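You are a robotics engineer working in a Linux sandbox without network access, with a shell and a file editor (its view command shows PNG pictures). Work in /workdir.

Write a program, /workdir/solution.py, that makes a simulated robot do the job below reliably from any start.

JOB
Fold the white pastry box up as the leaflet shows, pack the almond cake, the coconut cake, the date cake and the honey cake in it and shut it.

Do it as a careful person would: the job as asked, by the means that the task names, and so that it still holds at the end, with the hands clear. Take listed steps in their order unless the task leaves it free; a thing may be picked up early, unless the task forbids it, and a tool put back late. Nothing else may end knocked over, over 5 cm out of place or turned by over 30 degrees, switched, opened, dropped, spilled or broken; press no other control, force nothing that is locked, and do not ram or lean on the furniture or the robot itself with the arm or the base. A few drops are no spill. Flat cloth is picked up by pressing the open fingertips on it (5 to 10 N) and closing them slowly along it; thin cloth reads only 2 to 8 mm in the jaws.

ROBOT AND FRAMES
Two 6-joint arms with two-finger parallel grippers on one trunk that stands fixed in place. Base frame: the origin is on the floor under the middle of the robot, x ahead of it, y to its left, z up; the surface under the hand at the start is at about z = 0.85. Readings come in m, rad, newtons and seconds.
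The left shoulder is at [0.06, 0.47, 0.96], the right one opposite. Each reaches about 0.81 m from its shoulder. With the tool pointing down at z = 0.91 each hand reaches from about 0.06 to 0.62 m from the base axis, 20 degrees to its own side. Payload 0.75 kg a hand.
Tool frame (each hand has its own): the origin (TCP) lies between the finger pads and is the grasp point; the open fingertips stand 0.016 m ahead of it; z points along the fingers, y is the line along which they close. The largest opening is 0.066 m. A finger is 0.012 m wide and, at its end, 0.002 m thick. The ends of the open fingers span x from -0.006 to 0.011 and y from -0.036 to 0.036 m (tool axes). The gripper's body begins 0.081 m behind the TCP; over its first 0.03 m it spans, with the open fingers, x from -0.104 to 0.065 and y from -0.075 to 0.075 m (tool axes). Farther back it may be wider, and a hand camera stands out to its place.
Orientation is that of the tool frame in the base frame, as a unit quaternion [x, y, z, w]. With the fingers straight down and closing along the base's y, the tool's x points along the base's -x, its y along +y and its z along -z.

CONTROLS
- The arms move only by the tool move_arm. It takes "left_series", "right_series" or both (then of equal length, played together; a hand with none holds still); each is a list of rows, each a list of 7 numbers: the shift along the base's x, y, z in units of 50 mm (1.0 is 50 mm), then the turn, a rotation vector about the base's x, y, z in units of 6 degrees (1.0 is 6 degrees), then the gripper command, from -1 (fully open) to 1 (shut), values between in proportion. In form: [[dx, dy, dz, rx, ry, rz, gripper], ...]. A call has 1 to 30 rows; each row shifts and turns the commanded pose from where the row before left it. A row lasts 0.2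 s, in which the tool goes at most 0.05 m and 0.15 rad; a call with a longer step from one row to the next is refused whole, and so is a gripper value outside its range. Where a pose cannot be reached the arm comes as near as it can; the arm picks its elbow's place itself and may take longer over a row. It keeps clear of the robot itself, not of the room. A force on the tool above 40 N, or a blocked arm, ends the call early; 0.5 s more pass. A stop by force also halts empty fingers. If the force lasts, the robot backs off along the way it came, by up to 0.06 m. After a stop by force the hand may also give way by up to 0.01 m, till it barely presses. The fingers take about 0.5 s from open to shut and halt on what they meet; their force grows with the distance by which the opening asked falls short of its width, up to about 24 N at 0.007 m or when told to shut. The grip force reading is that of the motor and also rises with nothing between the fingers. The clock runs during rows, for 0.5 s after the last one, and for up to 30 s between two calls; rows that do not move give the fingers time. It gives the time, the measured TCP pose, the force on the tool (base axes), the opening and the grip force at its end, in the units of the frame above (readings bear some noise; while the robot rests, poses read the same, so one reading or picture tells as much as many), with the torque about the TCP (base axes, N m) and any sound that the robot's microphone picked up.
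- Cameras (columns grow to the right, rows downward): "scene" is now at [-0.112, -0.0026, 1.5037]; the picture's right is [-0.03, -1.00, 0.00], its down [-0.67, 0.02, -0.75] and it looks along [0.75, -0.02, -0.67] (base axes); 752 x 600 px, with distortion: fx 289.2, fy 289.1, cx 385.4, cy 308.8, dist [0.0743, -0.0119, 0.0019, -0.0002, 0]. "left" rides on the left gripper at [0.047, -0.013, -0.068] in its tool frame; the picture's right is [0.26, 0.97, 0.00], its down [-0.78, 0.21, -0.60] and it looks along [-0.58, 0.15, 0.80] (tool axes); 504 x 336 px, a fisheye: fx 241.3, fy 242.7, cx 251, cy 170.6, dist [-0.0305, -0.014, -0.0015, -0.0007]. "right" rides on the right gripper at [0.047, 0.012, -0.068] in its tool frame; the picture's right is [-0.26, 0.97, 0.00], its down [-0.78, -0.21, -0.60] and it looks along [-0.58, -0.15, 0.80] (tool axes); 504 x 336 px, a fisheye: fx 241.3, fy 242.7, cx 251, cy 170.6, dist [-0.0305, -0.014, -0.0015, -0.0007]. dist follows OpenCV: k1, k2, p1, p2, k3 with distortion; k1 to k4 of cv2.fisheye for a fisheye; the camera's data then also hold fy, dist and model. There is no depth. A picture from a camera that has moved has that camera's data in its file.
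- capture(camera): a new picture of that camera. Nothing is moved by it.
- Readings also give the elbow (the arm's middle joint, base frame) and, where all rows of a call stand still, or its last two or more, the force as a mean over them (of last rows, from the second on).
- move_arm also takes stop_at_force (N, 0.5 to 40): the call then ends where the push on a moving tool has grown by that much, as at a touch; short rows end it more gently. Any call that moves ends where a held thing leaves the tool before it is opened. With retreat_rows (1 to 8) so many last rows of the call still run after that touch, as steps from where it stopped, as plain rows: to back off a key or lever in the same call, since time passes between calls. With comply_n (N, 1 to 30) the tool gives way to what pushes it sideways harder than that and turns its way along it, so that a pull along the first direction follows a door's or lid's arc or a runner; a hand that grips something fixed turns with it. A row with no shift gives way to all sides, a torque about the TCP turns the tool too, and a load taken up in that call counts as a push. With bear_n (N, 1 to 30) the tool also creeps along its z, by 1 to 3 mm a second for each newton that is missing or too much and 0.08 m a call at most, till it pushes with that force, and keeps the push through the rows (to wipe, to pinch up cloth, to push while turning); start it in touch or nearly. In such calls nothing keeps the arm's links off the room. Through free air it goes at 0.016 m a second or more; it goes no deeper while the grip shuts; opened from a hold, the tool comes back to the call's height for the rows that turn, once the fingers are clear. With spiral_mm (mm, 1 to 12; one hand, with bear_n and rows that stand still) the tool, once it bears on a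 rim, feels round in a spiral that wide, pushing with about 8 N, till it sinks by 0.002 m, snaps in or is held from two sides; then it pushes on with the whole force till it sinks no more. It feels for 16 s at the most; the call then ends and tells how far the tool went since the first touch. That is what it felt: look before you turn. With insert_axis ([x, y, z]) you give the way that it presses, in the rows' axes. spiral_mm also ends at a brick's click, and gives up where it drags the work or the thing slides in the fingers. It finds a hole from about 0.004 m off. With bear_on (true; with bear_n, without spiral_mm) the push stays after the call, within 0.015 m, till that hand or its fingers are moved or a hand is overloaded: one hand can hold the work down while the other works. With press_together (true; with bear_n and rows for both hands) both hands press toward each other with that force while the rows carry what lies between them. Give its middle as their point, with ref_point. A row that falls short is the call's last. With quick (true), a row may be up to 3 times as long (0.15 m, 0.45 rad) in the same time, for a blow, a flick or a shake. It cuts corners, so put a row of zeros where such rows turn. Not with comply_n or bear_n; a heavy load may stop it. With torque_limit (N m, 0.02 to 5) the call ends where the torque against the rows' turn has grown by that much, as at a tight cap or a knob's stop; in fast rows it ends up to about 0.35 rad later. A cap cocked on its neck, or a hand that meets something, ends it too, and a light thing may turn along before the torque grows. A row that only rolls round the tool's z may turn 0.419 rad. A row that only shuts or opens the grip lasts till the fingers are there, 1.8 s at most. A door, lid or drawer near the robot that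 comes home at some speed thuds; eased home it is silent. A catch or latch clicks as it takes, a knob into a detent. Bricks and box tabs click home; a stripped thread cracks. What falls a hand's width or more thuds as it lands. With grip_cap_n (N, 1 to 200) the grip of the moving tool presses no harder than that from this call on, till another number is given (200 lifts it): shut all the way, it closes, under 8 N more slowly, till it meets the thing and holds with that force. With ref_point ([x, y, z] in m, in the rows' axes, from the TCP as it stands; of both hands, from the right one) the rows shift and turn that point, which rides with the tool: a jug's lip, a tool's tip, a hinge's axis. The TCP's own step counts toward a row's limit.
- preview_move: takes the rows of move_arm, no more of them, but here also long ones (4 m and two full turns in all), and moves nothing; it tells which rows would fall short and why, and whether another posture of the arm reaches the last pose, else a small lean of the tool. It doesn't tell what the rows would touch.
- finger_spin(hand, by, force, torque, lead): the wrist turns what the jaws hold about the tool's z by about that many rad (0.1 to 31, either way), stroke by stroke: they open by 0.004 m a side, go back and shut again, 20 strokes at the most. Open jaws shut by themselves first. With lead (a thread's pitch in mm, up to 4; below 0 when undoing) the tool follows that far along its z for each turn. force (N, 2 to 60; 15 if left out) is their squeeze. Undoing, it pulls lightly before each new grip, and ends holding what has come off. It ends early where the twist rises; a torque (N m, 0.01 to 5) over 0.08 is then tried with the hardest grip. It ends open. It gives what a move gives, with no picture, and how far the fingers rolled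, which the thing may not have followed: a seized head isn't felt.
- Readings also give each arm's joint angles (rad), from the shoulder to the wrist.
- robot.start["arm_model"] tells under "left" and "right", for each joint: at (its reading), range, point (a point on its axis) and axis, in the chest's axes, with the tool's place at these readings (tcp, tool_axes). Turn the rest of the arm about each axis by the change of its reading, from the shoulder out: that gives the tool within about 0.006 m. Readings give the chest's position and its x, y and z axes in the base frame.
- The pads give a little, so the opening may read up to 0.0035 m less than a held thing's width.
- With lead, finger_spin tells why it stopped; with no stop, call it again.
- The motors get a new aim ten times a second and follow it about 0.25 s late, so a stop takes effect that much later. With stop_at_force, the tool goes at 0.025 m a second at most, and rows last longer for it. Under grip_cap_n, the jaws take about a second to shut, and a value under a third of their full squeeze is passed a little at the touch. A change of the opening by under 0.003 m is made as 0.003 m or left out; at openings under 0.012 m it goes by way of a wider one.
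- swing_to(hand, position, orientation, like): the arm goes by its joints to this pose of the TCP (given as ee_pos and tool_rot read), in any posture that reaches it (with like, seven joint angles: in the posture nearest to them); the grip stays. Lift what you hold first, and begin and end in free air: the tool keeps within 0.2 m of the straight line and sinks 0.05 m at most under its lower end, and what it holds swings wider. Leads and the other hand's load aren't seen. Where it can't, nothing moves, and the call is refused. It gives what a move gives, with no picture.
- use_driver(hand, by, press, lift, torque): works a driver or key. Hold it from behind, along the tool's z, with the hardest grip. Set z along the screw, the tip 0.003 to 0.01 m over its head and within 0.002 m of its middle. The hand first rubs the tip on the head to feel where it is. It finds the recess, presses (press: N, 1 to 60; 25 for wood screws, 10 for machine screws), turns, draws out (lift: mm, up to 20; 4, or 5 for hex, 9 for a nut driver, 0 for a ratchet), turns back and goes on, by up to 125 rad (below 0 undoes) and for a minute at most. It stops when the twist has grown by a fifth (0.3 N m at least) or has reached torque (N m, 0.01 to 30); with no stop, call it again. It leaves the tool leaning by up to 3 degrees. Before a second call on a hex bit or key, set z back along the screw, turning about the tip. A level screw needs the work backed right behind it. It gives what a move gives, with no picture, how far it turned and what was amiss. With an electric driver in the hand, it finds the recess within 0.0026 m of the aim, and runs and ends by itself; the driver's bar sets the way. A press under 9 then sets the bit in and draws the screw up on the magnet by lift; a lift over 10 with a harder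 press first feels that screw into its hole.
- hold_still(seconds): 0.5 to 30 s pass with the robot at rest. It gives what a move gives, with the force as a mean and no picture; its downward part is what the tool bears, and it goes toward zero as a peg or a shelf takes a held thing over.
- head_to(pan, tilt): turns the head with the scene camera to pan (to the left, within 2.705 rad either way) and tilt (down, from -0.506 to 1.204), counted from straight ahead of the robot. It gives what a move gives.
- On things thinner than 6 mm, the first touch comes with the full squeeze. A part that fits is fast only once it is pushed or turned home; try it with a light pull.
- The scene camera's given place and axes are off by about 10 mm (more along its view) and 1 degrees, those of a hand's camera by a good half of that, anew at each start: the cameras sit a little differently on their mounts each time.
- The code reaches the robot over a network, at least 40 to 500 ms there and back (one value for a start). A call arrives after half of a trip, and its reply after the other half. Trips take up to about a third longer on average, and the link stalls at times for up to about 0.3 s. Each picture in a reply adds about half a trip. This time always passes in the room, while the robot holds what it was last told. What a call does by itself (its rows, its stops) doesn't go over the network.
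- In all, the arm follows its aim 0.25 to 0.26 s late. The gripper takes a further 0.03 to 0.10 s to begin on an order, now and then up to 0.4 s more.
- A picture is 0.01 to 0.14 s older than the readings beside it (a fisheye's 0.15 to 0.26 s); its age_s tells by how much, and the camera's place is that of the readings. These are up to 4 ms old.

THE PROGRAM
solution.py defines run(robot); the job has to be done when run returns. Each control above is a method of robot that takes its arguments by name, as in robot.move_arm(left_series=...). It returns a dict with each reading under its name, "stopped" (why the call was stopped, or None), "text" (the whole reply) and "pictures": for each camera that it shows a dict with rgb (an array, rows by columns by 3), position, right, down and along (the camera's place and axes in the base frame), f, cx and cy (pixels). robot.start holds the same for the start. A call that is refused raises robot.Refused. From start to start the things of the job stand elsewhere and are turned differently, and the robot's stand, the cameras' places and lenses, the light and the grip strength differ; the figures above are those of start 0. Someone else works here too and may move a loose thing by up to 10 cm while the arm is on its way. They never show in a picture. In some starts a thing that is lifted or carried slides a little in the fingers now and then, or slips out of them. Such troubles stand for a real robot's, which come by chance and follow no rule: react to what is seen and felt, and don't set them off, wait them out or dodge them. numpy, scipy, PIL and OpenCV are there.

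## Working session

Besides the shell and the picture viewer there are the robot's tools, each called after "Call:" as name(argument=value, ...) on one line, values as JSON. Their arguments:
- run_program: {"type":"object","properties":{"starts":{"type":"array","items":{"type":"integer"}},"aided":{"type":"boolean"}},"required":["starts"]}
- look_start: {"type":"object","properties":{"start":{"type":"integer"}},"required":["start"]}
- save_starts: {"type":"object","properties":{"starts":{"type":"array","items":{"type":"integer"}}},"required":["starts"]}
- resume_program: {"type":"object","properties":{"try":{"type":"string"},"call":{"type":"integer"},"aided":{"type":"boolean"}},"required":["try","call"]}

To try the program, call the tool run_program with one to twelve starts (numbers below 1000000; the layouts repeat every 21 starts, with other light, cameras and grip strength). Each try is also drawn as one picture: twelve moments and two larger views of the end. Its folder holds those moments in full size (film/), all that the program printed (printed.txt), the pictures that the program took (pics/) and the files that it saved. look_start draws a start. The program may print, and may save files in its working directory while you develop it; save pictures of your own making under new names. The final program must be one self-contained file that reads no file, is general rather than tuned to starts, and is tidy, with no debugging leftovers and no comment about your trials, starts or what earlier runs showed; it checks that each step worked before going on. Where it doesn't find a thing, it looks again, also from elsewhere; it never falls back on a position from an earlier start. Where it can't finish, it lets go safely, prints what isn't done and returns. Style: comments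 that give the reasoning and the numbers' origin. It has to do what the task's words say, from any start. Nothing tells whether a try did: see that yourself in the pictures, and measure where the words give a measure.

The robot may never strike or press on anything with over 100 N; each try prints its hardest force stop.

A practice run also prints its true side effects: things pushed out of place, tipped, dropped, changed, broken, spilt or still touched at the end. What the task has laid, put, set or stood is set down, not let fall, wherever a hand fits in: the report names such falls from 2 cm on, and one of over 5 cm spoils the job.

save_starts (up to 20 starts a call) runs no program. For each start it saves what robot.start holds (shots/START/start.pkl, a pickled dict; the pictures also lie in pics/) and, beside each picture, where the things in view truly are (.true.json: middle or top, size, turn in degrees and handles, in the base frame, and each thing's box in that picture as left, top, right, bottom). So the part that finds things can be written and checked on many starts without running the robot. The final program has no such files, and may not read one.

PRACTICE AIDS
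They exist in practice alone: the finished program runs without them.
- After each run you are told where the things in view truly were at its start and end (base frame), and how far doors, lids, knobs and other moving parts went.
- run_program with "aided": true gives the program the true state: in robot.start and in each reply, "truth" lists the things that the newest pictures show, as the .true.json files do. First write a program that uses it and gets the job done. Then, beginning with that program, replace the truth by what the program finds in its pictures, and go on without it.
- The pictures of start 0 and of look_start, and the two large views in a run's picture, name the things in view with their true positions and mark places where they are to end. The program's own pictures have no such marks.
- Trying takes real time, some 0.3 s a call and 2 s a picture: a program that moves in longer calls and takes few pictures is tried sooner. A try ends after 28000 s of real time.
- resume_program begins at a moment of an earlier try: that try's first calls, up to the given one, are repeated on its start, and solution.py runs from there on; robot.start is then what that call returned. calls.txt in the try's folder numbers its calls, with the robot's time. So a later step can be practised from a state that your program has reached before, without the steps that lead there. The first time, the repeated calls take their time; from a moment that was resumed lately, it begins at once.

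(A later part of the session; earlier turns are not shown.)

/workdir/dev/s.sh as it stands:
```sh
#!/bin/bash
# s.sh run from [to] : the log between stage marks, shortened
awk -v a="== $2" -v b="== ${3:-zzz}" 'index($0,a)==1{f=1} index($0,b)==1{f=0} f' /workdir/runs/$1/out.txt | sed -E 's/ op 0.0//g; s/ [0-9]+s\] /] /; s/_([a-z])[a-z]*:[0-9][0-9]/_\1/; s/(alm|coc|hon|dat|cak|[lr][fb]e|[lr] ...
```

```bash
cd /workdir && cat dev/p8_lid.py
```

```text
# ---------------------------------------------------------------- the leaflet's steps 7 to 9

WING_V = 0.207    # the middle of a wing's straight edge


class Lid(Tray):
    """Folds the lid and shuts it."""

    def astride(self, u, near, far, lean, push=(0, 0, 0)):
        """The left hand's fingertips at two places (v, w) of the box's cross-section at u."""
        near, far = np.array([u, *near]), np.array([u, *far])
        line = unit(far - near)
        T = self.at((near + far) / 2, np.cross(line, X) + np.tan(lean * DEG) * X, line)
        return Step(T, np.linalg.norm(far - near), self.along(push))

    def hook(self, point, pitch, depth, gap, lean, push=(0, 0, 0)):
        """The left hand with its far finger behind `point`, the tip `depth` below it."""
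        c, s = cos_sin(pitch)
        far = point[1:] + depth * np.array([s, -c])
        return self.astride(point[0], far - gap * np.array([c, s]), far, lean, push)

    def prop_lid(self):
        """Swing the tray up about the lid's crease while the lid is held flat. The lid then stands
        off the table by 15 degrees, and a finger gets under each wing."""
        hands = self.hands

        def grip(angle):
            swung = about(np.array([0, LID_V, CARD / 2]), -X, angle * DEG)
            return self.at(apply(swung, (-HALF_U, -0.015, 0.026)), tilted(0, 14 - 0.55 * angle))

        self.take_wall(14)
        self.carry_wall(self.lid_x(), self.y, 14)
        self.hold(R, (0.025, 0.19, 0.004), tilted(-35, 14), 12)
        hands.go(L, *[Step(grip(a), push=1.5 * Z) for a in np.linspace(8, 57, 6)], rest=3)
        hands.go(L, *map(grip, (44, 32, 20)))
        hands.move({L: [*map(grip, (14, 7, 0, 0)), Step(grip(0), 0.035), grip(0), up(grip(0), 0.06)],
                    R: [up(hands.aim(R), rise) for rise in (0.012, 0.035, 0.08)]})
        self.belief.doubt(0.004, 2, 1)
        self.view_wing(L, {"lid": (15, 4)}, {"lid": (4, 4)})

    def view_wing(self, h, *guesses):
        hands, s = self.hands, SIDE[h]
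        away = self.at((0.13, 0.14, 0.1), tilted(-30, 10)) if h == L else self.at((-0.1, 0.16, 0.1), tilted(22, 0))
        hands.move({h: [self.risen(h, 0.095), Step(self.at((s * 0.125, 0.115, 0.1), tilted(-s * 20, 5)), 0.05)],
                    OTHER[h]: [self.risen(OTHER[h], 0.1), Step(away, 0.0)]}, rest=2, free=True)
        self.look(h, *guesses)

    def fold_wing(self, h):
        """A finger slips under the wing, the other hand pins the lid down, and the finger lays the wing
        flat on it for some seconds, so that it stays a little past upright and enters the box freely."""
        hands, s, wing = self.hands, SIDE[h], h + " wing"
        pad = self.pad((s * LID_U, WING_V), s * X, -s, 10 if h == R else 0)

        def sweep(a):
            return pad(ramp(a, (14, 38), (0.0225, 0.028)), a, ramp(a, (14, 38, 60, 80, 130), (48, 32, 24, 24, 36)),
                       ramp(a, (30, 110), (0.064, 0.028)), over=5)

        self.view_wing(h)
        for _ in range(4):
            if self.degrees("lid") < 8:
                self.prop_lid()
                self.view_wing(h)
            hands.go(h, pad(0.057, 0, 48, 0.064, 0.07), pad(0.057, 0, 48, 0.064, 0.008), rest=2, free=True)
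            self.look(h)
            hands.go(h, pad(0.022, 0, 48, 0.064, 0.005))
            if h == L:
                self.hold(R, (0.012, 0.19, 0.004), tilted(-35, 16), 21, brace=-3 * X)
            else:
                self.hold(L, (-0.02, 0.195, 0.0035), tilted(18, 0), 21, brace=3 * X)
            hands.go(h, *map(sweep, (14, 14, 26, 38, 50, 62, 75, 90, 104, 118, 132)), rest=1, stride=0.05, swing=0.15)
            hands.go(h, *[pad(0.0284, a, 36, 0.028, over=f) for a, f in ((148, 7), (158, 10), (164, 13), (170, 16))], rest=14)
            hands.go(h, pad(0.0284, 150, 36, 0.028), pad(0.0284, 125, 36, 0.028), pad(0.0324, 100, 36, 0.028),
                     pad(0.072, 75, 36, 0.028))
            hands.move({OTHER[h]: [up(hands.aim(OTHER[h]), rise) for rise in (0.02, 0.07)], h: [up(hands.aim(h), 0.03)]})
            self.belief.doubt(0.005, 2.5, 2)
            self.view_wing(h, {wing: (96, 6)}, {wing: (4, 6)}, {wing: (55, 20)})
            if self.degrees(wing) > 84:
                return
        raise Trouble(f"the lid's {wing} does not fold")

    def view_lid(self, *guesses):
        """Look at the tray, the raised lid and its tuck from the upper left."""
        self.hands.go(L, self.risen(L, 0.13), Step(self.at((-0.11, 0.04, 0.21), tilted(30, 20)), OPEN), rest=2, free=True)
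        self.look(L, *guesses)

    def raise_lid(self):
        """Raise the back wall and the lid by the left wing, with the right hand on the floor."""
        hands = self.hands

        def grip(back):
            place = apply(self.panels(back=back)["left wing"], (-LID_U - 0.023, 0.205, 0))
            return self.at(place, tilted(0, ramp(back, (0, 91), (5, 48))))

        for _ in range(3):
            start = self.degrees("back")
            hands.go(L, self.risen(L, 0.1), Step(up(grip(start), 0.06), 0.035), up(grip(start), 0.03), rest=2, free=True)
            self.look(L)
            self.pin_floor()
            hands.go(L, grip(start), Step(grip(start), 0.0), rest=2)
            if hands.opening(L) > 0.001:
                hands.go(L, *map(grip, np.linspace(start + 9, 93, 10)), rest=2)
                hands.go(L, *map(grip, (80, 65, 50)))
                start = 50
            hands.go(L, Step(grip(start), 0.035), grip(start), self.shifted(grip(start), (-0.02, -0.045, 0.05)))
            self.belief.doubt(0.004, 2, 2)
            self.view_lid({"back": (33, 7), "lid": (22, 5)}, {"back": (3, 5), "lid": (15, 4)})
            if self.degrees("back") > 20:
                return
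        raise Trouble("the back wall and the lid do not rise")

    def pin_floor(self):
        """The right hand holds the floor, turned round so that its bulky side is away from the lid."""
        if R not in self.hands.holding:
            self.hands.go(R, self.risen(R, 0.1), Step(self.at((0.08, 0.03, 0.11), tilted(-35, 10), -Y), 0.0),
                          self.at((0.03, 0, 0.11), tilted(-32, 12), X))
            self.hold(R, (0, -0.013, 0.004), tilted(-32, 12), 17, X)

    def bend_tuck(self):
        """Pull the lid upright, take the tuck between the jaws and bend it as the lid goes back down."""
        hands, u = self.hands, -0.05

        def rise(back, depth=0.025):
            both = back + self.degrees("lid")
            edge = apply(self.panels(back=back)["tuck"], (u, 0.302, 0))
            return self.hook(edge, ramp(both, (75, 110), (0, 16)), depth, ramp(both, (60, 105), (OPEN, 0.02)),
                             ramp(both, (60, 105), (15, 0)))

        def fork(back, tuck, gap=0.0, lead=0):
            place = apply(self.panels(back=back, tuck=tuck)["tuck"], (u, TUCK_V + 0.009, 0))
            line = np.r_[0, cos_sin(back + self.degrees("lid") + tuck + lead - 90)]
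            return Step(self.at(place, np.cross(line, X), line), gap)

        for _ in range(3):
            back, tuck = self.degrees("back"), self.degrees("tuck")
            hands.go(L, self.shifted(rise(back - 5, -0.04).T, (-0.05, -0.03, 0.02)), rise(back - 5, -0.04), rise(back - 5),
                     *map(rise, np.linspace(back, 90, 6)), rest=1)
            hands.go(L, fork(89, tuck, 0.015), fork(89, tuck), rest=1)
            bent = {"tuck": (tuck, 10)}
            if hands.opening(L) > 0.001:
                hands.go(L, *[fork(89 - 76 * t, tuck + (118 - tuck) * t, lead=6 * min(1, 3 * t))
                              for t in np.linspace(0.1, 1, 10)], rest=2)
                # If it stayed in the jaws to the end, it springs back to 65 degrees.
                bent = {"tuck": (65, 4) if hands.opening(L) > 0.001 else (30, 20)}
                hands.go(L, fork(23, 90), fork(35, 62), fork(35, 62, 0.03), fork(35, 62, 0.05))
            else:
                hands.go(L, fork(89, tuck, 0.05))
            hands.go(L, up(hands.aim(L), 0.06), self.shifted(hands.aim(L), (-0.09, -0.06, 0.05)))
            self.belief.doubt(0.004, 2, 1)
            self.view_lid({"back": (29, 6), "lid": (21, 4), **bent})
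            if self.degrees("tuck") > 45:
                return
        raise Trouble("the lid's tuck does not fold")

    def fold_lid(self):
        hands = self.hands
        self.prop_lid()
        for h in HANDS:
            self.fold_wing(h)
        if self.belief.box()[0, 3] < self.edge + 0.048:    # it would tip over the table's edge
            self.place(self.edge + 0.068, self.y)
        self.raise_lid()
        self.bend_tuck()
        hands.go(R, up(hands.aim(R), 0.02), up(hands.aim(R), 0.09), self.at((0.1, -0.01, 0.11), tilted(-28, 5), -Y),
                 *self.aside(R)[1:])

    def lower_lid(self):
        """Pull the lid forward and down, squeeze its tuck inward and enter it behind the front wall.
        The right hand stops the box from sliding: first at its front, then at its back."""
        hands, u, lean = self.hands, -0.02, 18
        back, lid, tuck = map(self.degrees, ("back", "lid", "tuck"))

        def on_lid(back, lid, behind):
            return apply(self.panels(back=back, lid=lid)["lid"], (u, TUCK_V - behind, -CARD / 2))

        def pull(back, lid, push=(0, 0, 0), pitch=0, depth=0.026):
            if back + lid < 90:
                return self.hook(on_lid(back, lid, 0), 0, depth, OPEN, lean, push)
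            return self.hook(on_lid(back, lid, 0.026), pitch, 0, OPEN, lean, push)

        def squeeze(lid, tuck, force, down=1.5, clear=0.0):
            _, v, w = apply(self.panels(back=90, lid=lid, tuck=tuck)["tuck"], (u, TUCK_V + 0.022, -CARD / 2))
            # The near finger stays above the front wall's rim, or it would shove the box.
            return self.astride(u, (v - clear, max(w, 0.054)), on_lid(90, lid, 0.028)[1:], lean, (0, force, -down))

        def sink(lid, near, force):
            return self.astride(u, near, on_lid(90, lid, 0.028)[1:], lean, (0, 0, -force))

        front = self.at((0.02, -0.081, 0.02), tilted(-38, 26))
        behind = self.at((0.03, 0.089, 0.022), tilted(-40, -6))
        above = self.shifted(pull(back - 6, lid).T, (0, 0, 0.075))
        hands.move({R: [Step(self.shifted(front, (0.02, -0.03, 0.07)), 0.0), self.shifted(front, (0, -0.015, 0)), front],
                    L: [self.shifted(above, (-0.1, -0.05, 0)), Step(above, OPEN), pull(back - 6, lid)]})
        hands.move({L: [*[pull(a, lid) for a in np.linspace(back, 91, 8)],
                        *[pull(92, a, (0, -1, -1)) for a in np.linspace(min(lid + 7, 58), 60, 6)]],
                    R: [front, Step(front, push=self.along(2 * Y))]}, rest=1)
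        hands.go(R, self.shifted(front, (0, -0.02, 0)), self.at((0.13, -0.1, 0.05), tilted(-35, 10)),
                 self.at((0.13, 0.12, 0.05), tilted(-40, -6)), self.shifted(behind, (0, 0.025, 0.005)), behind)
        hands.go(L, pull(90, 63, -Z, 6), squeeze(65, tuck, 0, clear=0.016), squeeze(66, tuck, 0), rest=1)
        hands.move({L: [squeeze(67, 80, 3), squeeze(68, 95, 4), squeeze(70, 104, 4)],
                    R: [Step(behind, push=self.along(-4 * Y))]}, rest=2)
        hands.go(L, squeeze(73, 104, 4), squeeze(76, 102, 4, 2), squeeze(80, 98, 3.5, 3), rest=1)
        # Both hands ease off together, or the one that is left would shove the box away.
        hands.move({L: [squeeze(82, 96, 0, 3), squeeze(83, 96, 0, 3)], R: [behind, self.shifted(behind, (0, 0.015, 0))]})
        hands.go(L, sink(84, (-0.07, 0.058), 3), sink(85, (-0.076, 0.062), 3), sink(87, (-0.079, 0.06), 4),
                 sink(90, (-0.079, 0.057), 4), rest=3)
        hands.move({L: [hands.aim(L), up(hands.aim(L), 0.012), up(hands.aim(L), 0.05)],
                    R: [self.shifted(behind, (0, 0.025, 0)), self.shifted(behind, (0.12, 0.025, 0.07))]})
        self.belief.doubt(0.007, 3, 1)

    def view_shut(self):
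        """Look at the box from the front. Gives the angle by which its lid is ajar.

        Open or shut, it has nearly the same edges, so this goes by shades: cakes show as warm
        colour, and as much of the tuck as stands out as a dark band behind the front wall."""
        belief, sprung = self.belief, {"back": (45, 12), "lid": (45, 12), "tuck": (66, 5)}
        self.hands.go(L, self.risen(L, 0.12), Step(self.at((-0.04, -0.1, 0.12), tilted(25, 20)), OPEN), rest=2, free=True)
        photo = self.look(L, *[{"back": (87.5, 2), "lid": (lid, 3), "tuck": (88, 2)} for lid in (92, 84)], sprung)
        camera = inverse(up(belief.box(), WALL + CARD)) @ belief.camera(L, photo.pic)
        us, vs = np.arange(-65, 65) / 1000, np.arange(-64, 60) / 1000
        rgb, blind = (plan_view(photo.pic, camera, np.eye(4), us, vs, image) for image in (photo.pic["rgb"], photo.blind))
        rgb, clear = rgb + 1.0, blind < 0.1
        warmth = ((rgb[..., 0] - rgb[..., 2]) / rgb.sum(2))[clear]
        if len(warmth) < 2000 or np.percentile(warmth, 96) - np.median(warmth) > 0.11:    # cakes 0.25, a lid 0.05
            belief.assume_angles(sprung)
            return 90
        rows = np.ma.median(np.ma.masked_array(rgb.mean(2), ~clear), 1)
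        band = np.ma.filled(rows[vs < 0] < 0.8 * np.ma.median(rows[vs >= 0]), False).sum() / 1000
        ajar = band * camera[2, 3] / (vs[0] + band - camera[1, 3]) / (TUCK_V - LID_V) / DEG
        belief.assume_angles({"back": (87.5, 2), "lid": (92.5 - ajar, 2), "tuck": (88, 2)})
        return ajar

    def press_lid(self, force):
        """Press the lid home just behind its front edge, drawing it forward a little."""
        def spot(lid):
            return self.at(apply(self.panels(back=89, lid=lid)["lid"], (-0.01, TUCK_V - 0.018, -CARD)), tilted(20, 0))

        start = min(self.degrees("back") + self.degrees("lid") - 92, 86)
        self.hands.go(L, Step(up(spot(start), 0.035), 0.0), up(spot(start), 0.006),
                      *[Step(spot(a), push=-5 * Z) for a in np.linspace(start, 91, 4)],
                      Step(spot(91), push=self.along((0, -2, -force))), rest=6)
        self.hands.go(L, Step(spot(91), push=-4 * Z), up(spot(91), 0.005), up(spot(91), 0.05))
        self.belief.doubt(0.004, 2, 1)

    def shut(self):
        for _ in range(4):
            self.view_lid()
            self.place(self.edge + 0.11, self.belief.box()[1, 3], 0.02)
            self.lower_lid()
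            ajar = self.view_shut()
            for force in (7, 12, 18):
                if not 1 < ajar < 22:
                    break
                self.press_lid(force)
                ajar = self.view_shut()
            if ajar < 3:
                return
            if ajar < 22:
                break
        raise Trouble("the lid does not stay shut")
```

```bash
cd /workdir && W=170 dev/s.sh 049_start45 fold_wing_left 2>&1 | head -120
```

```text
== fold_wing_left call 131
[132] view_w42 L -125,115,100 off 0,0,0 F -2,-5,-1 op 49.7 R 129,140,100 off -1,0,0 F -7,7,0 |
  (133) see left 0.82 0.0s err 2,-1,-1
[134] fold_w61 L -119,211,32 off -1,4,0 F 0,1,2 op 64.2 |
  (135) see left 0.78 0.1s err 1,0,-1
[136] fold_w63 L -78,205,30 off 5,-2,1 F -1,-7,0 op 64.2 | box=310,98,-91 li=11
[137] hold:1130 R 15,188,4 off 2,-2,-1 F -5,3,13 | box=307,95,-91/t6 ba=-2 lw=13 li=9 rw=2
[138] fold_w68 L -57,207,31 off -3,0,-1 F -4,0,4 op 28.7 R 15,187,3 off 2,-3,-2 F -8,10,20 | box=306,94,-90/t6 lw=100 li=8
[139] fold_w69 L -61,211,8 off -17,4,-8 F -9,-4,12 op 28.3 | lw=57
[140] fold_w70 L -94,208,75 off -2,1,-3 F -1,-1,-4 op 27.8 | box=305,93,-90/t6 lw=52
[141] fold_w72 R 12,185,73 off 0,-4,-2 F 0,0,-4 L -94,209,106 off -2,2,-3 F 0,1,-2 op 27.8 | box=304,92,-90/t1 li=10 rw=1
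[142] view_w42 L -126,116,98 off -1,1,-2 F 2,6,0 op 49.7 R 131,140,101 off 1,0,1 F -7,7,0 |
  (143) see left 0.78 0.4s err 3,1,-1
[144] fold_w61 L -119,206,32 off -1,-1,0 F 0,1,2 op 64.2 |
  (145) see left 0.77 0.1s err 2,1,-1
[146] fold_w63 L -80,204,31 off 4,-3,1 F -2,-7,1 op 64.2 |
[147] hold:1130 R 14,189,3 off 2,-1,-1 F -9,7,14 | box=302,94,-92/t6 li=9
[148] fold_w68 L -50,204,32 off 4,-3,0 F -3,0,6 op 28.3 R 13,188,3 off 1,-2,-1 F -6,7,17 | lw=129
[149] fold_w69 L -40,203,15 off 4,-4,-2 F -1,0,12 op 27.0 | lw=172
[150] fold_w70 L -92,206,76 off 0,-1,-3 F 1,0,-3 op 27.8 | lw=98
[151] fold_w72 R 11,189,71 off -2,-1,-4 F -2,2,-2 L -92,207,106 off -1,0,-3 F 0,1,-3 op 27.8 | box=302,93,-92/t1 li=10
[152] view_w42 L -124,115,96 off 1,0,-4 F 2,6,0 op 49.7 R 130,140,100 off 0,0,0 F -7,6,0 |
  (153) see left 0.81 0.3s err 2,-2,0
== fold_wing_right call 153
[154] view_w42 R 124,112,105 off -1,-3,5 F 7,-5,-1 op 49.7 L -101,159,101 off -1,-1,1 F -2,-5,-1 |
  (155) see right 0.75 0.1s err 2,0,0
[156] fold_w61 R 119,208,37 off 0,1,4 F -1,2,2 op 64.2 |
  (157) see right 0.79 0.1s err 3,-1,0
[158] fold_w63 R 79,203,33 off -4,-4,3 F 5,-7,1 op 64.2 | box=294,101,-89/t1 li=12
[159] hold:1130 L -17,194,3 off 3,-1,-1 F 3,6,15 | box=293,102,-89/t7 li=9 rw=12
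[160] fold_w68 R 45,195,25 off -9,-12,-8 F -11,10,-1 op 27.4 L -17,194,3 off 3,-1,-1 F 1,6,20 | rw=0
[161] fold_w69 R 40,191,9 off -4,-16,-8 F 5,-5,9 op 27.0 |
[162] fold_w70 R 93,206,75 off 1,-1,-5 F -4,4,-1 op 27.4 |
[163] fold_w72 L -21,196,72 off -1,1,-2 F 0,0,-3 R 92,208,106 off 0,1,-3 F 1,-2,-4 op 27.4 | box=291,103,-89/t1 li=10
[164] view_w42 R 123,112,96 off -2,-3,-4 F -7,6,0 op 50.5 L -100,161,98 off 0,1,-2 F 3,7,0 |
  (165) see right 0.75 0.4s err 6,-1,-1
[166] fold_w61 R 117,207,37 off -1,0,4 F -1,1,2 op 63.8 |
  (167) see right 0.80 0.1s err 5,-1,-1
[168] fold_w63 R 79,202,32 off -4,-5,2 F 4,-7,1 op 63.8 | box=282,109,-86/t1 li=11
[169] hold:1130 L -17,193,2 off 3,-2,-1 F 4,4,13 | box=280,111,-86/t7 li=9 rw=11
[170] fold_w68 R 43,196,35 off -11,-11,2 F -6,5,2 op 27.4 L -17,193,2 off 3,-2,-1 F 1,3,19 | rw=0
[171] fold_w69 R 38,192,9 off -6,-15,-8 F -2,1,12 op 27.0 | rw=1
[172] fold_w70 R 92,209,75 off 0,2,-4 F -9,8,-1 op 27.4 |
[173] fold_w72 L -19,194,70 off 1,-1,-3 F 1,0,-2 R 92,209,107 off 1,2,-3 F 2,-1,-4 op 27.4 | box=276,111,-86/t1 li=10
[174] view_w42 R 122,113,96 off -3,-2,-4 F -8,7,1 op 50.5 L -101,161,98 off -1,1,-2 F 3,7,0 |
  (175) see right 0.73 0.6s err 8,-1,-1
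[176] fold_w61 R 118,208,37 off -1,1,4 F -1,1,2 op 63.8 |
  (177) see right 0.81 0.2s err 7,-1,-1
[178] fold_w63 R 81,204,34 off -2,-3,4 F 7,-7,1 op 63.8 | box=268,117,-83/t1 li=11
[179] hold:1130 L -17,190,2 off 3,-5,-1 F 1,1,12 | box=266,118,-83/t6 li=8
[180] fold_w68 R 45,195,34 off -9,-12,1 F -2,1,4 op 27.4 L -17,190,2 off 3,-5,-2 F -2,-1,20 |
[181] fold_w69 R 38,191,9 off -5,-16,-9 F 2,-2,12 op 27.0 |
[182] fold_w70 R 92,209,75 off 1,2,-5 F -8,9,0 op 27.4 |
[183] fold_w72 L -19,195,73 off 1,0,0 F 0,1,-3 R 93,209,106 off 1,2,-4 F -3,3,-2 op 27.4 | box=265,119,-83/t1 li=10
[184] view_w42 R 124,112,97 off -1,-3,-3 F -8,7,0 op 50.5 L -100,160,102 off 0,0,2 F 3,6,1 |
  (185) see right 0.74 0.5s err 7,0,-1
[186] fold_w61 R 118,207,39 off 0,0,6 F -1,1,2 op 63.8 |
  (187) see right 0.79 0.1s err 6,-1,-1
[188] fold_w63 R 80,202,34 off -3,-5,4 F 6,-8,0 op 63.8 | box=255,125,-80/t1 li=11
[189] hold:1130 L -19,191,2 off 1,-4,-1 F 2,3,13 | box=253,126,-80/t6 li=8
[190] fold_w68 R 44,195,32 off -10,-12,-1 F 9,-8,1 op 27.4 L -19,191,2 off 1,-4,-1 F 0,2,21 |
[191] fold_w69 R 38,191,9 off -6,-16,-9 F 7,-7,8 op 27.0 |
[192] fold_w70 R 93,210,75 off 1,3,-5 F -10,10,1 op 27.4 |
[193] fold_w72 L -18,194,72 off 2,-1,-1 F 1,0,-3 R 91,205,102 off -1,-2,-8 F -4,5,-1 op 27.4 | box=252,127,-81/t1 li=10
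[194] view_w42 R 126,114,97 off 1,-1,-3 F -7,7,0 op 50.5 L -97,157,101 off 3,-3,1 F 3,5,0 |
  (195) see right 0.77 0.4s err 8,0,-1
[196] let_g98 L -83,172,201 off 1,-1,1 F 1,0,-4 op 12.5 R 138,119,198 off -2,-1,-3 F -2,1,-1 op 62.9 |
TROUBLE the lid's right wing does not fold
```

```bash
cd /workdir && cat dev/p6_bench.py
```

```text
# ---------------------------------------------------------------- looking, holding and placing

L, R = HANDS
OTHER = {L: R, R: L}
SIDE = {L: -1, R: 1}    # the sign of u on each hand's side of the box
SQUARE = -90 * DEG      # the box's yaw with its lid away from the robot
SALVER_SEEN = 0.35      # a whole rim scores 0.5 to 0.9, other things 0.2


def tilted(u, v):
    """The direction of fingers that point down, and by so many degrees toward +u and +v."""
    return unit([np.tan(u * DEG), np.tan(v * DEG), -1])


def ramp(x, xs, ys):
    return float(np.interp(x, xs, ys))


def cos_sin(degrees):
    return np.cos(degrees * DEG), np.sin(degrees * DEG)


def up(T, height):
    return pose(p=height * Z) @ T


def lying(x, y, yaw=SQUARE):
    return pose(turn(yaw * Z), (x, y, TABLE))


class Bench:
    """The two hands at the table: where things are, and how they are held and shifted."""

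    def __init__(self, robot):
        self.hands = Hands(robot)
        self.belief = self.hands.belief
        self.slid = np.zeros(2)    # how far the salver has been slid from its place

    def at(self, tip, z, y=-X):
        """A hand's pose from box axes. Closing along -u, its camera looks toward the lid."""
        return self.belief.box() @ hand_at(tip, z, y)

    def along(self, vector):
        return self.belief.box()[:3, :3] @ np.array(vector, float)

    def shifted(self, T, vector):
        return pose(p=self.along(vector)) @ T

    def degrees(self, flap):
        return self.belief.angle(flap) / DEG

    def panels(self, **degrees):
        angles = self.belief.angles()
        for flap, value in degrees.items():
            angles[FLAPS.index(flap)] = value * DEG
        return panel_poses(angles)

    def risen(self, h, height):
        """The hand's pose straight above where it is, with the fingertips at least this high."""
        T = self.hands.aim(h)
        return up(T, max(0.0, TABLE + height - apply(T, TIP)[2]))

    def aside(self, h, gap=0.0):
        """The way to a place beside the box, out of the other hand's way."""
        return [self.risen(h, 0.075), Step(self.at((SIDE[h] * 0.15, -0.03, 0.09), tilted(-SIDE[h] * 22, 0)), gap)]

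    # -------- looking

    def find(self, spread, photo=None):
        """Search the head camera's picture for the box, within so many degrees of its last yaw."""
        belief, photo = self.belief, photo or self.hands.photo("scene")
        x, y, yaw = belief.x[belief.BOX]
        yaws = yaw + np.arange(-spread, spread, 4) * DEG
        _, *found = find_box(photo, belief.camera("scene", photo.pic), belief.angles(), np.array([x, y]), yaws)
        # The head camera's own error goes into what it finds, so the doubt is left wide.
        belief.assume(belief.BOX, found, [0.02, 0.02, 4 * DEG])
        return belief.see("scene", photo) >= SEEN

    def look(self, h, *guesses):
        """Measure the box from where the hand is. Someone may have moved it: then search for it."""
        belief, photo = self.belief, self.hands.photo(h)
        guesses = guesses or ({},)
        if h not in belief.mount:
            belief.mount[h] = fit_mount(photo, belief.given_mount[h], self.hands.opening(h), belief.rng)
        for attempt in range(3):
            if belief.see(h, photo, guesses) >= SEEN:
                return photo
            if attempt == 0:
                belief.doubt(0.012, 5, 4)
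            elif attempt == 1:
                belief.assume_angles(guesses[0])
                self.find(50)
        raise Trouble("the box is not to be seen where it should be")

    def survey(self):
        """Find the blank, the table's edge and the salver, and choose the place to work at."""
        hands, belief = self.hands, self.belief
        photo = Photo(hands.robot.start["pictures"]["scene"])
        belief.x[belief.BOX] = 0.4, 0.1, 0.0
        for y in (0.25, 0.33):
            if self.find(180, photo):
                break
            # The hands hide it: draw them apart and toward the robot.
            hands.move({h: [lying(0, 0) @ hand_at((SIDE[h] * y, 0.22, 0.17), -Z, -X)] for h in HANDS}, rest=2, free=True)
            photo = hands.photo("scene")
        else:
            raise Trouble("the flat box is not to be seen")
        x, y, _ = belief.x[belief.BOX]
        over = lying(x - 0.04, y)
        hands.move({L: [over @ hand_at((-0.01, 0, 0.11), -Z, -X)],
                    R: [over @ hand_at((max(0.22, y), -0.03, 0.12), tilted(-25, 0), -X)]}, rest=2, free=True)
        for h in HANDS:
            self.look(h)
        camera = belief.camera("scene", photo.pic)
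        _, edge, slope = find_table_edge(photo, camera)
        _, self.salver = find_salver(photo, camera)
        self.see_salver()
        # Both hands reach well between y = 0.03 and 0.1; the leaflet stands 0.5 m left of the salver.
        self.y = np.clip(self.salver[1] + 0.27, 0.03, 0.1)
        self.edge = edge + slope * self.y

    # -------- the salver

    def view_table(self, place, height=0.15):
        """The right hand's picture of a place from above, between its open fingers, and its camera."""
        T = lying(*place) @ hand_at((0.2 * height, -0.35 * height, height), tilted(-12, 0), -X)
        self.hands.go(R, self.risen(R, 0.07), Step(T, OPEN), rest=2, free=True)
        photo = self.hands.photo(R)
        return photo, self.belief.camera(R, photo.pic)

    def see_salver(self):
        """Measure the salver with the right hand's camera, or else search with the head's."""
        hands = self.hands
        for height in (0.15, 0.19, 0.17, 0.21):
            score, place = find_salver(*self.view_table(self.salver, height), self.salver, (0.22, 0.22))
            if score < SALVER_SEEN:
                hands.go(R, lying(0.3, -0.35) @ hand_at((0, 0, 0.2), -Z, -X))
                photo = hands.photo("scene")
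                score, place = find_salver(photo, self.belief.camera("scene", photo.pic))
                self.salver = place if score > SALVER_SEEN else self.salver
                continue
            near, self.salver = np.linalg.norm(place - self.salver) < 0.04, place
            if near:
                return place
        raise Trouble("the salver is not to be seen")

    def slide_salver(self, goal):
        """Slide the salver with one fingertip on its bare middle."""
        hands = self.hands
        for _ in range(4):
            way = goal - self.salver
            if np.linalg.norm(way) < 0.015:
                return
            T = lying(*self.salver) @ hand_at((0, 0, 0.004), tilted(-12, 8), -X)
            end = pose(p=np.r_[way + 0.012 * unit(way), 0]) @ T    # the soft arm trails by that
            hands.go(R, Step(up(T, 0.07), 0.0), up(T, 0.035), up(T, 0.008), Step(T, push=-11 * Z), Step(T, push=-11 * Z))
            hands.go(R, Step(end, push=-11 * Z), stride=0.018, rest=1)
            here = pose(p=hands.stray(R) * (1, 1, 0)) @ end
            hands.go(R, Step(here, push=-6 * Z), here, up(here, 0.04))
            start, self.salver = self.salver, apply(here, TIP)[:2]
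            self.slid = self.slid + self.see_salver() - start
        raise Trouble("the salver does not slide")

    def make_room(self):
        """Slide the salver the least way that clears the flat blank and the hand at the right wing.
        It stays on the near part of the table, which is bare."""
        def room(places):
            wing = np.array([self.lid_x() + 0.207, self.y - 0.21])
            return np.minimum(self.y - 0.243 - places[..., 1], np.linalg.norm(places - wing, axis=-1) - 0.11)

        if room(self.salver) < 0:
            places = np.mgrid[self.edge + 0.12:max(0.42, self.edge + 0.15):0.005, -0.35:0:0.005].reshape(2, -1).T
            places = places[room(places) > 0.018]
            self.slide_salver(places[np.linalg.norm(places - self.salver, axis=1).argmin()])

    def lid_x(self):
        """With the box's floor here, the lid is within reach and the floor's middle on the table."""
        return max(0.28, self.edge + 0.045)

    # -------- holding and shifting the box

    def hold(self, h, tip, z, force, y=-X, brace=(0, 0, 0), meanwhile=None):
        """Pin the box to the table with shut fingers, till that hand is given another goal."""
        hands, T = self.hands, self.at(tip, z, y)
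        way = [Step(up(T, 0.062), 0.0), up(T, 0.014), up(T, 0.002), Step(T, push=-force / 2 * Z), Step(T, push=-force * Z)]
        hands.move({h: way, **({OTHER[h]: meanwhile} if meanwhile else {})})
        # The joints' friction takes a part of the lead: make up for what the reading lacks.
        force += np.clip(1.3 * (force - hands.force(h)[2]), -5, 12)
        hands.holding[h] = Step(T, 0.0, self.along(brace) - force * Z)

    def drag_blank(self, x, y):
        """Bring the flat blank here, square, under pressing fingertips: two hands turn it."""
        hands, belief = self.hands, self.belief
        for _ in range(10):
            *now, yaw = belief.x[belief.BOX]
            spin = wrap(SQUARE - yaw)
            goal = np.array([x, y])
            while min(np.linalg.norm(apply(lying(*goal, a), MARK_PLACE)[:, :2] - self.salver, axis=1).min()
                      for a in yaw + np.linspace(0, spin, 12)) < SALVER_R + 0.008:
                goal[1] += 0.005    # keep off the salver in all of the turn that is still to come
            way = goal - now
            if np.linalg.norm(way) < 0.018 and abs(spin) < 6 * DEG:
                return
            # The blank follows by about two thirds, as the soft arms trail and the pads creep.
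            way = 1.45 * way / max(1, np.linalg.norm(way) / 0.12)
            both = abs(spin) >= 6 * DEG and now[1] < 0.175
            spin = np.clip(1.4 * spin + 4 * DEG * np.sign(spin), -50 * DEG, 50 * DEG) * both
            spots = {h: SIDE[h] * 0.105 for h in HANDS} if both else {L: -0.02}

            def press(h, t, height, force=0):
                spot = apply(lying(*(now + t * way), SQUARE + (t - 0.5) * spin), (spots[h], 0, CARD + height))
                return Step(lying(*spot[:2]) @ hand_at((0, 0, CARD + height), tilted(-SIDE[h] * 18, 8), -X), 0.0, -force * Z)

            goals = {h: [press(h, 0, 0.03)] for h in spots}
            if not both:
                goals[R] = [self.risen(R, 0.07), lying(0.33, min(now[1] + way[1], now[1], 0.15) - 0.24)
                            @ hand_at((0, 0, 0.09), tilted(-22, 0), -X)]
            hands.move(goals, free=True)
            hands.move({h: [press(h, 0, 0.007), press(h, 0, 0, 10), press(h, 0, 0, 10),
                            *[press(h, t, 0, 10) for t in np.linspace(1 / 8, 1, 8)], press(h, 1, 0, 10),
                            press(h, 0.85, 0, 2), press(h, 0.85, 0.03), press(h, 0.7, 0.085)] for h in spots}, rest=2)
            belief.x[belief.BOX] += np.r_[way, spin] / 1.45
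            belief.doubt(0.004 + 0.12 * np.linalg.norm(way), 2 + 0.15 * abs(spin) / DEG, 0)
            self.look(L)
        raise Trouble("the flat box does not slide to the place for work")

    def wall_grip(self, lean=8):
        return self.at((-HALF_U, -0.015, 0.026), tilted(0, lean))

    def take_wall(self, lean=8):
        """Pinch the left side wall with the left hand."""
        hands = self.hands
        for _ in range(3):
            hands.move({L: [self.risen(L, 0.075), Step(up(self.wall_grip(lean), 0.055), 0.035)], R: self.aside(R)},
                       rest=2, free=True)
            self.look(L)
            hands.go(L, self.wall_grip(lean), Step(self.wall_grip(lean), 0.0), rest=2)
            if 0.001 < hands.opening(L) < 0.005:
                return
            hands.go(L, Step(hands.aim(L), 0.035), hands.aim(L))
            self.belief.doubt(0.01, 4, 3)
        raise Trouble("the box's side is not to be gripped")

    def carry_wall(self, x, y, lean=8):
        """With the wall in the left hand, slide the box here."""
        start = self.wall_grip(lean)
        self.belief.x[self.belief.BOX] = x, y, SQUARE
        self.hands.go(L, up(start, 0.003), up(self.wall_grip(lean), 0.003), self.wall_grip(lean), stride=0.03)
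        self.belief.doubt(0.004, 2, 2)

    def place(self, x, y, within=0.012):
        """Bring the box with its sides up here, square."""
        for slack in (1, 1.4, 1.8, 2.2, 2.6):
            *now, yaw = self.belief.x[self.belief.BOX]
            if np.linalg.norm(np.subtract(now, (x, y))) < slack * within and abs(wrap(yaw - SQUARE)) < slack * 5 * DEG:
                return
            self.take_wall()
            self.carry_wall(x, y)
            self.hands.go(L, Step(self.wall_grip(), 0.035), self.wall_grip(), up(self.wall_grip(), 0.06), rest=2)
            self.look(L)
        raise Trouble("the box does not come to the place for work")

    def pad(self, crease, outward, sign, lean=0):
        """Poses for one finger's pad against a flap that hinges at `crease` and lies toward `outward`.

        The pad is `radius` from the crease, on the outside of the flap at `angle`; the fingers point
        `tilt` toward the box and `lean` along the crease. `sign` picks the finger."""
        crease = np.array([*crease, CARD / 2])

        def pad(radius, angle, tilt, gap=0.04, lift=0.0, out=0.0, over=0.0, down=0.0):
            """`out` and `over` push along the flap and across it, `down` on the table (N)."""
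            (ca, sa), (ct, st), (cl, sl) = cos_sin(angle), cos_sin(tilt), cos_sin(lean)
            radial, across, low = outward * ca + Z * sa, Z * ca - outward * sa, outward * ct - Z * st
            tip = crease + radius * radial - ramp(angle, (0, 60), (0.001, 0.002)) * across + (lift + 0.0048 * abs(sl)) * Z
            z = (-outward * st - Z * ct) * cl + np.cross(Z, outward) * sl
            return Step(self.at(tip - low * gap / 2, z, sign * low), gap, self.along(out * radial + over * across - down * Z))
        return pad
```

```bash
cd /workdir && ls runs/049_start45 runs/049_start45/pics | head -100 | tr '\n' ' '; echo; cat dev/pics.py; cat dev/dbg.py; sed -n 1,75p dev/p2_box.py
```

```text
runs/049_start45: at_121_fold_lid.pkl at_131_fold_wing_left.pkl at_153_fold_wing_right.pkl at_17_raise_side_left.pkl at_31_raise_side_right.pkl at_53_fold_ears_right.pkl at_65_fold_ears_left.pkl at_77_crease_front.pkl at_95_roll_front.pkl calls.txt film film.png log.pkl out.txt pics printed.txt see_0.pkl see_103.pkl see_114.pkl see_115.pkl see_120.pkl see_121.pkl see_123.pkl see_13.pkl see_131.pkl see_133.pkl see_135.pkl see_143.pkl see_145.pkl see_153.pkl see_155.pkl see_157.pkl see_16.pkl see_165.pkl see_167.pkl see_175.pkl see_177.pkl see_185.pkl see_187.pkl see_19.pkl see_195.pkl see_2.pkl see_3.pkl see_30.pkl see_33.pkl see_44.pkl see_53.pkl see_59.pkl see_63.pkl see_65.pkl see_73.pkl see_77.pkl see_79.pkl see_83.pkl see_87.pkl see_94.pkl solution.py  runs/049_start45/pics: 000_left.json 000_left.png 000_right.json 000_right.png 000_scene.json 000_scene.png 003_left.json 003_left.png 004_right.json 004_right.png 006_right.json 006_right.png 013_right.json 013_right.png 017_left.json 017_left.png 021_left.json 021_left.png 024_left.json 024_left.png 038_left.json 038_left.png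 042_right.json 042_right.png 056_right.json 056_right.png 068_right.json 068_right.png 076_right.json 076_right.png 081_right.json 081_right.png 083_left.json 083_left.png 093_left.json 093_left.png 098_left.json 098_left.png 100_left.json 100_left.png 
import sys,glob,cv2,numpy as np
# usage: pics.py cols scale run:idx[,idx][:x0,y0,x1,y1] ...   (idx = k-th picture taken by the program, or a file stem)
cols,scale=int(sys.argv[1]),float(sys.argv[2]); ims=[]
for a in sys.argv[3:]:
    p=a.split(':'); d=glob.glob(f'/workdir/runs/{p[0]}')[0]
    fs=[f for f in sorted(glob.glob(d+'/pics/*.png')) if '/000_' not in f]
    for i in p[1].split(','):
        if i[0]=='f': f=sorted(glob.glob(d+'/film/*.png'))[int(i[1:])]
        else: f=fs[int(i)] if i.lstrip('-').isdigit() else f'{d}/pics/{i}.png'
        im=cv2.imread(f)
        if len(p)>2: x0,y0,x1,y1=map(int,p[2].split(',')); im=im[y0:y1,x0:x1]
        im=cv2.resize(im,None,fx=scale,fy=scale,interpolation=cv2.INTER_CUBIC)
        cv2.putText(im,p[0][-7:]+' '+i+' '+f.split('/')[-1][:-4],(4,14),0,0.5,(0,255,0),1); ims.append(im)
h=max(i.shape[0] for i in ims); w=max(i.shape[1] for i in ims)
ims=[cv2.copyMakeBorder(i,0,h-i.shape[0],0,w-i.shape[1],0) for i in ims]
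while len(ims)%cols: ims.append(ims[0]*0)
cv2.imwrite('/workdir/v/a.png',np.vstack([np.hstack(ims[i:i+cols]) for i in range(0,len(ims),cols)]))


import pickle, os, sys, time
LOG = []
OUT = open('out.txt', 'w')
FAKE = os.getcwd() == "/tmp"
ALIAS = {"front wall": "front", "wall top": "top", "inner wall": "inner", "back wall": "back", "lid flap": "tuck", "left lid wing": "left wing", "right lid wing": "right wing"}
def things(reply):
    return {ALIAS.get(n, n): t for t in reply.get("truth", []) for n in [t["name"].replace("white pastry box ", "")]}
def short(n): return ''.join(w[0] for w in n.split()) if ' ' in n else n[:2]
SHOWN = {}
def brief(reply):
    t = things(reply); b = t.get("white pastry box"); now = {}
    if b: now["box"] = f"{round(b['centre'][0] * 1000)},{round(b['centre'][1] * 1000)},{b['yaw']:.0f}" + (f"/t{b['tilt']}" if b['tilt'] else "")
    for n, v in sorted(t.items()):
        if "now" in v: now[short(n)] = f"{v['now']:.0f}".replace("-0", "0")
        elif "cake" in n or "salver" in n: now[n[:3]] = ",".join(str(round(c * 1000)) for c in v["centre"]) + (f"/t{v['tilt']}" if v.get('tilt', 0) > 4 else "")
    s = " ".join(f"{k}={v}" for k, v in now.items() if SHOWN.get(k, "0") != v); SHOWN.update(now)
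    return s
class Spy:
    def __init__(self, robot):
        self.robot, self.start, self.n, self.Refused = robot, robot.start, 0, robot.Refused
    def __getattr__(self, name):
        def call(**kw):
            r = getattr(self.robot, name)(**kw)
            self.n += 1
            LOG.append((self.n, name, kw, {k: v for k, v in r.items() if k != "pictures"}))
            return r
        return call
def vec(v, n=0): return ",".join(f"{x:.{n}f}".replace("-0", "0") if abs(x) < 0.5 * 10**-n else f"{x:.{n}f}" for x in v)
def note(*a): print(*a, file=OUT, flush=True)
def caller():
    f = sys._getframe(2); names = []
    while f and f.f_code.co_name not in ("work", "run", "stage"):
        if f.f_code.co_name not in ("go", "move", "play", "_look", "_play", "<listcomp>"): names.append(f"{f.f_code.co_name}:{f.f_lineno}" if not names else f.f_code.co_name)
        f = f.f_back
    return names[0] if names else "?"
def flatten(o):
    if type(o).__module__ not in ("builtins", "numpy") and type(o).__name__ in globals() and hasattr(o, "__dict__"):
        return ("OBJ", type(o).__name__, {k: flatten(v) for k, v in o.__dict__.items() if k != "robot"})
    if type(o) is dict: return {k: flatten(v) for k, v in o.items() if k != "pictures"}
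    if type(o) is list: return [flatten(v) for v in o]
    return o
def inflate(o):
    if type(o) is tuple and len(o) == 3 and isinstance(o[0], str) and o[0] == "OBJ":
        c = globals()[o[1]]; x = c.__new__(c); x.__dict__.update({k: inflate(v) for k, v in o[2].items()}); return x
    if type(o) is dict: return {k: inflate(v) for k, v in o.items()}
    if type(o) is list: return [inflate(v) for v in o]
    return o
def save(job, name):
    n = job.hands.robot.n
    pickle.dump((n, flatten(job)), open(f"at_{n}_{name}.pkl", "wb")); note(f"== {name} call {n}")
def restore(robot, path, cls):
    n, job = pickle.load(open(path, "rb"))
    job = inflate(job); job.__class__ = cls; H = job.hands; H.robot = robot; robot.n = n; job.belief = H.belief
    if not hasattr(job.belief, 'loose'): job.belief.loose = np.ones(len(FLAPS), bool)
    for h in HANDS: H.arm[h].belief, H.arm[h].chain = H.belief, H.belief.chain[h]
    if FAKE: robot.robot.cmd = {h: H.arm[h].sent for h in HANDS}
    return job
def start_number():
    return int(os.environ.get("START") or os.getcwd().split("start")[-1].split("_")[0])

_real_play = Hands.play
def _play(self, steps, rest, options):
    if FAKE:
        tr = {h: [Step(self.aim(h), self.arm[h].gap)] + steps.get(h, []) for h in HANDS}
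        n = max(map(len, tr.values())); pick = lambda h, i: tr[h][min(i, len(tr[h]) - 1)]
        d, i = min((clear.between(pick("left", i).T, pick("left", i).gap, pick("right", i).T, pick("right", i).gap), i) for i in range(1, n))
        if d[0] < 0.02: print(f"call {self.robot.n + 1} {caller()}: row {i}/{n - 1} hands {d[0] * 1000:.0f} mm L {d[1]} R {d[2]}")
        for h in steps:
            m = max(np.arccos(min(1, -s.T[2, 2])) / DEG for s in steps[h]); LEANS[caller().split(":")[0], h] = max(m, LEANS.get((caller().split(":")[0], h), 0))
    aims = {h: steps[h][-1].T for h in steps}
    out = _real_play(self, steps, rest, options)
    B = inverse(self.belief.box()); s = f"[{self.robot.n} {self.reply['time']:.0f}s] {caller()}"
    for h in steps:
        tip = apply(B, self.tip(h))
        s += f" {h[0].upper()} {vec(tip * 1000)} off {vec((tip - apply(B @ aims[h], TIP)) * 1000)} F {vec(B[:3, :3] @ self.force(h))} op {self.opening(h) * 1000:.1f}"
    note(s, "|", brief(self.reply), self.reply.get("heard") or "", ("STOP " + out[0][8:75]) if out[0] else "")
    return out
Hands.play = _play
LEANS = {}
if FAKE:
    sys.path.insert(0, "/workdir/dev"); import clear

CHEAT = False
_real_see = Belief.see
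def _see(self, name, photo, guesses=({},)):
    if FAKE:
        self.assume_angles(guesses[0]); self.P[self.BOX, self.BOX] = np.eye(3) * 1e-6
        return 0.9
    n = LOG[-1][0] if LOG else 0; before = (self.x.copy(), self.P.copy()); t0 = time.process_time()
    pickle.dump((flatten(self), name, guesses, LOG[-1][3].get("truth") if LOG else None), open(f"see_{n}.pkl", "wb"))
    share = _real_see(self, name, photo, guesses)
    t = things(LOG[-1][3]) if LOG else {}; b = t.get("white pastry box"); s = ""
    if b: s = "err " + vec(np.r_[(self.x[self.BOX][:2] - b["centre"][:2]) * 1000, wrap(self.x[self.BOX][2] - b["yaw"] * DEG) / DEG])
    else: s = "box " + vec(self.x[self.BOX] * (1000, 1000, 1 / DEG))
    for f in FLAPS:
        e = self.angle(f) / DEG
        if f in t:
            if abs(e - t[f]["now"]) > 3: s += f" {short(f)} {e:.0f}/{t[f]['now']:.0f}"
            if CHEAT and share >= SEEN and abs(e - t[f]["now"]) > (25 if f in ("top", "inner") else 14): self.assume_angles({f: (t[f]["now"], 3)}); s += "!!"
        elif not t and any(f in g for g in guesses): s += f" {short(f)} {e:.0f}"
    note(f"  ({n}) see {name} {share:.2f} {time.process_time() - t0:.1f}s {s}")
    return share
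Belief.see = _see

def stage(cls, *names):
    for name in names:
        def wrapped(self, *a, _f=getattr(cls, name), _n=name, **k):
            if not FAKE: save(self, "_".join([_n] + [x for x in a if isinstance(x, str)]))
            return _f(self, *a, **k)
        setattr(cls, name, wrapped)
if FAKE:
    _real_opening = Hands.opening
    def _opening(self, h):
        f = sys._getframe(1).f_code.co_name
        if f == "fold_ear": return 0.006
        if f in ("take_wall", "crease_front", "raise_lid", "bend_tuck"): return 0.002
        if f == "holds": return 0.04
        return _real_opening(self, h)
    Hands.opening = _opening
    fit_mount = lambda photo, mount, *a: mount
    _real_salver = find_salver
    def find_salver(photo, camera, *a):
        job = sys._getframe(1).f_locals["self"]
        return (0.9, job.salver) if hasattr(job, "salver") else _real_salver(photo, camera)
    def find_cake(photo, camera, near, radius, kinds, allowed=None):
        job = sys._getframe(1).f_locals["self"]
        if radius < 0.03: return Cake(0.9, near, None)
        yaw = float(os.environ.get("YAW", 37 * start_number())); a = (yaw + 90 * len(kinds)) * DEG
        return Cake(0.9, job.salver + 0.059 * np.array([np.cos(a), np.sin(a)]), None if len(kinds) > 1 else yaw * DEG)
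    Lid.view_shut = lambda self, f=Lid.view_shut: 0 * f(self)
    _real_press = Tray.press_tabs
    def _press(self, a): _real_press(self, a); self.hands.clicks = 2
    Tray.press_tabs = _press
if not FAKE:
    _find_cake, _find_salver = find_cake, find_salver
    def nearest(place, word):
        c = [(np.linalg.norm(place - t["centre"][:2]), n, t) for n, t in (things(LOG[-1][3]) if LOG else {}).items() if n.endswith(word)]
        if not c: return vec(place * 1000)
        _, n, t = min(c, key=lambda v: v[0]); return f"{n[:4]} err {vec((place - t['centre'][:2]) * 1000)}" + (f" yaw {t['yaw']}" if n[:4] == "date" else "")
    def find_cake(photo, camera, *a):
        c = _find_cake(photo, camera, *a); pickle.dump((camera, a[:3]), open(f"cake_{LOG[-1][0]}.pkl", "wb"))
        note(f"  ({LOG[-1][0]}) cake {c.score:.2f} {'' if c.yaw is None else round(c.yaw / DEG)} {nearest(c.place, ' cake')}"); return c
    def find_salver(photo, camera, *a):
        s, p = _find_salver(photo, camera, *a); note(f"  salver {s:.2f} {nearest(p, 'salver')}"); return s, p
    _view_shut = Lid.view_shut
    def view_shut(self):
        a = _view_shut(self); note(f"  ajar {a:.1f}"); return a
    Lid.view_shut = view_shut
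def run(robot):
    robot = Spy(robot)
    try: work(robot)
    except Trouble as e:
        note("TROUBLE", e); print("TROUBLE", e, caller() if FAKE else "")
        if FAKE: raise
    finally:
        pickle.dump(LOG, open("log.pkl", "wb"))
        if FAKE and os.environ.get("LEANS"): print({f"{k[0]} {k[1][0]}": round(v) for k, v in LEANS.items() if v > 38})


# ---------------------------------------------------------------- the box
# Box frame: origin on the table under the middle of the floor panel, u to the right,
# v toward the lid, w up. All sizes were measured on the flat blank.

CARD = 0.0028                      # thickness; the creases lie in the middle of it
HALF_U, HALF_V = 0.0865, 0.0765    # floor panel, middle to crease
WALL = 0.0455                      # crease to rim
EAR_V = 0.0731                     # the ears' creases
LID_U, LID_V, TUCK_V = 0.0826, 0.1222, 0.265
ROLL_V = (-0.1214, -0.1283)        # the two creases of the front wall's top


def mirrored(half):
    return half + [(-u, v) for u, v in half[::-1]]


def build_panels():
    """name: (parent, a point on the crease, the axis that folds it up, convex outline)."""
    rim = HALF_U + WALL
    panels = {
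        "floor": (None, (0, 0), X, mirrored([(HALF_U, -HALF_V), (HALF_U, HALF_V)])),
        "front": ("floor", (0, -HALF_V), -X, mirrored([(HALF_U, ROLL_V[0]), (HALF_U, -HALF_V)])),
        "top": ("front", (0, ROLL_V[0]), -X, mirrored([(0.0835, ROLL_V[1]), (0.0835, ROLL_V[0])])),
        "inner": ("top", (0, ROLL_V[1]), -X, mirrored([(0.0815, -0.172), (0.0835, ROLL_V[1])])),
        "back": ("floor", (0, HALF_V), X, mirrored([(HALF_U, HALF_V), (HALF_U, LID_V)])),
        "lid": ("back", (0, LID_V), X, mirrored([(LID_U, LID_V), (LID_U, TUCK_V)])),
        "tuck": ("lid", (0, TUCK_V), X, mirrored([(0.0765, TUCK_V), (0.0655, 0.302)])),
    }
    halves = {
        "side": ("floor", (HALF_U, 0), -Y,
                 [(HALF_U, -EAR_V), (rim, -EAR_V), (rim, EAR_V), (HALF_U, EAR_V)]),
        "front ear": ("side", (0.11, -EAR_V), -X,
                      [(0.0895, -0.1324), (0.12, -0.1324), (0.1304, -0.112), (0.1304, -EAR_V),
                       (0.0895, -EAR_V)]),
        "back ear": ("side", (0.11, EAR_V), X,
                     [(0.0895, EAR_V), (0.1304, EAR_V), (0.1304, 0.105), (0.12, 0.1256),
                      (0.0895, 0.1256)]),
        "wing": ("lid", (LID_U, 0.19), -Y,
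                 [(LID_U, 0.128), (0.093, 0.132), (0.103, 0.141), (0.112, 0.154), (0.12, 0.17),
                  (0.12, 0.244), (LID_U, 0.2575)]),
    }
    for which, s in (("left", -1), ("right", 1)):
        for name, (parent, (u, v), axis, outline) in halves.items():
            parent = f"{which} side" if parent == "side" else parent
            panels[f"{which} {name}"] = (parent, (s * u, v), axis * (1, s, 1),
                                         [(s * a, b) for a, b in outline[::s]])
    return panels


PANELS = build_panels()
NAMES = list(PANELS)
FLAPS = NAMES[1:]
OUTLINES = [np.array(PANELS[name][3]) for name in NAMES]
CUT, CREASE = 0, 1


def panel_poses(angles):
    """For each panel, the map from its place in the flat blank (w = 0 mid-card) to the box frame."""
    poses = {"floor": pose(p=(0, 0, CARD / 2))}
    for name, angle in zip(FLAPS, angles):
        parent, point, axis, _ = PANELS[name]
        poses[name] = poses[parent] @ about(np.r_[point, 0.0], axis, angle)
    return poses


def depth_inside(outline, points):
    """How far flat points lie inside a counter-clockwise convex outline."""
    along = unit(np.roll(outline, -1, 0) - outline)
    inward = np.c_[-along[:, 1], along[:, 0]]
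    return (points @ inward.T - (outline * inward).sum(1)).min(-1)


def build_marks(step=0.005):
```

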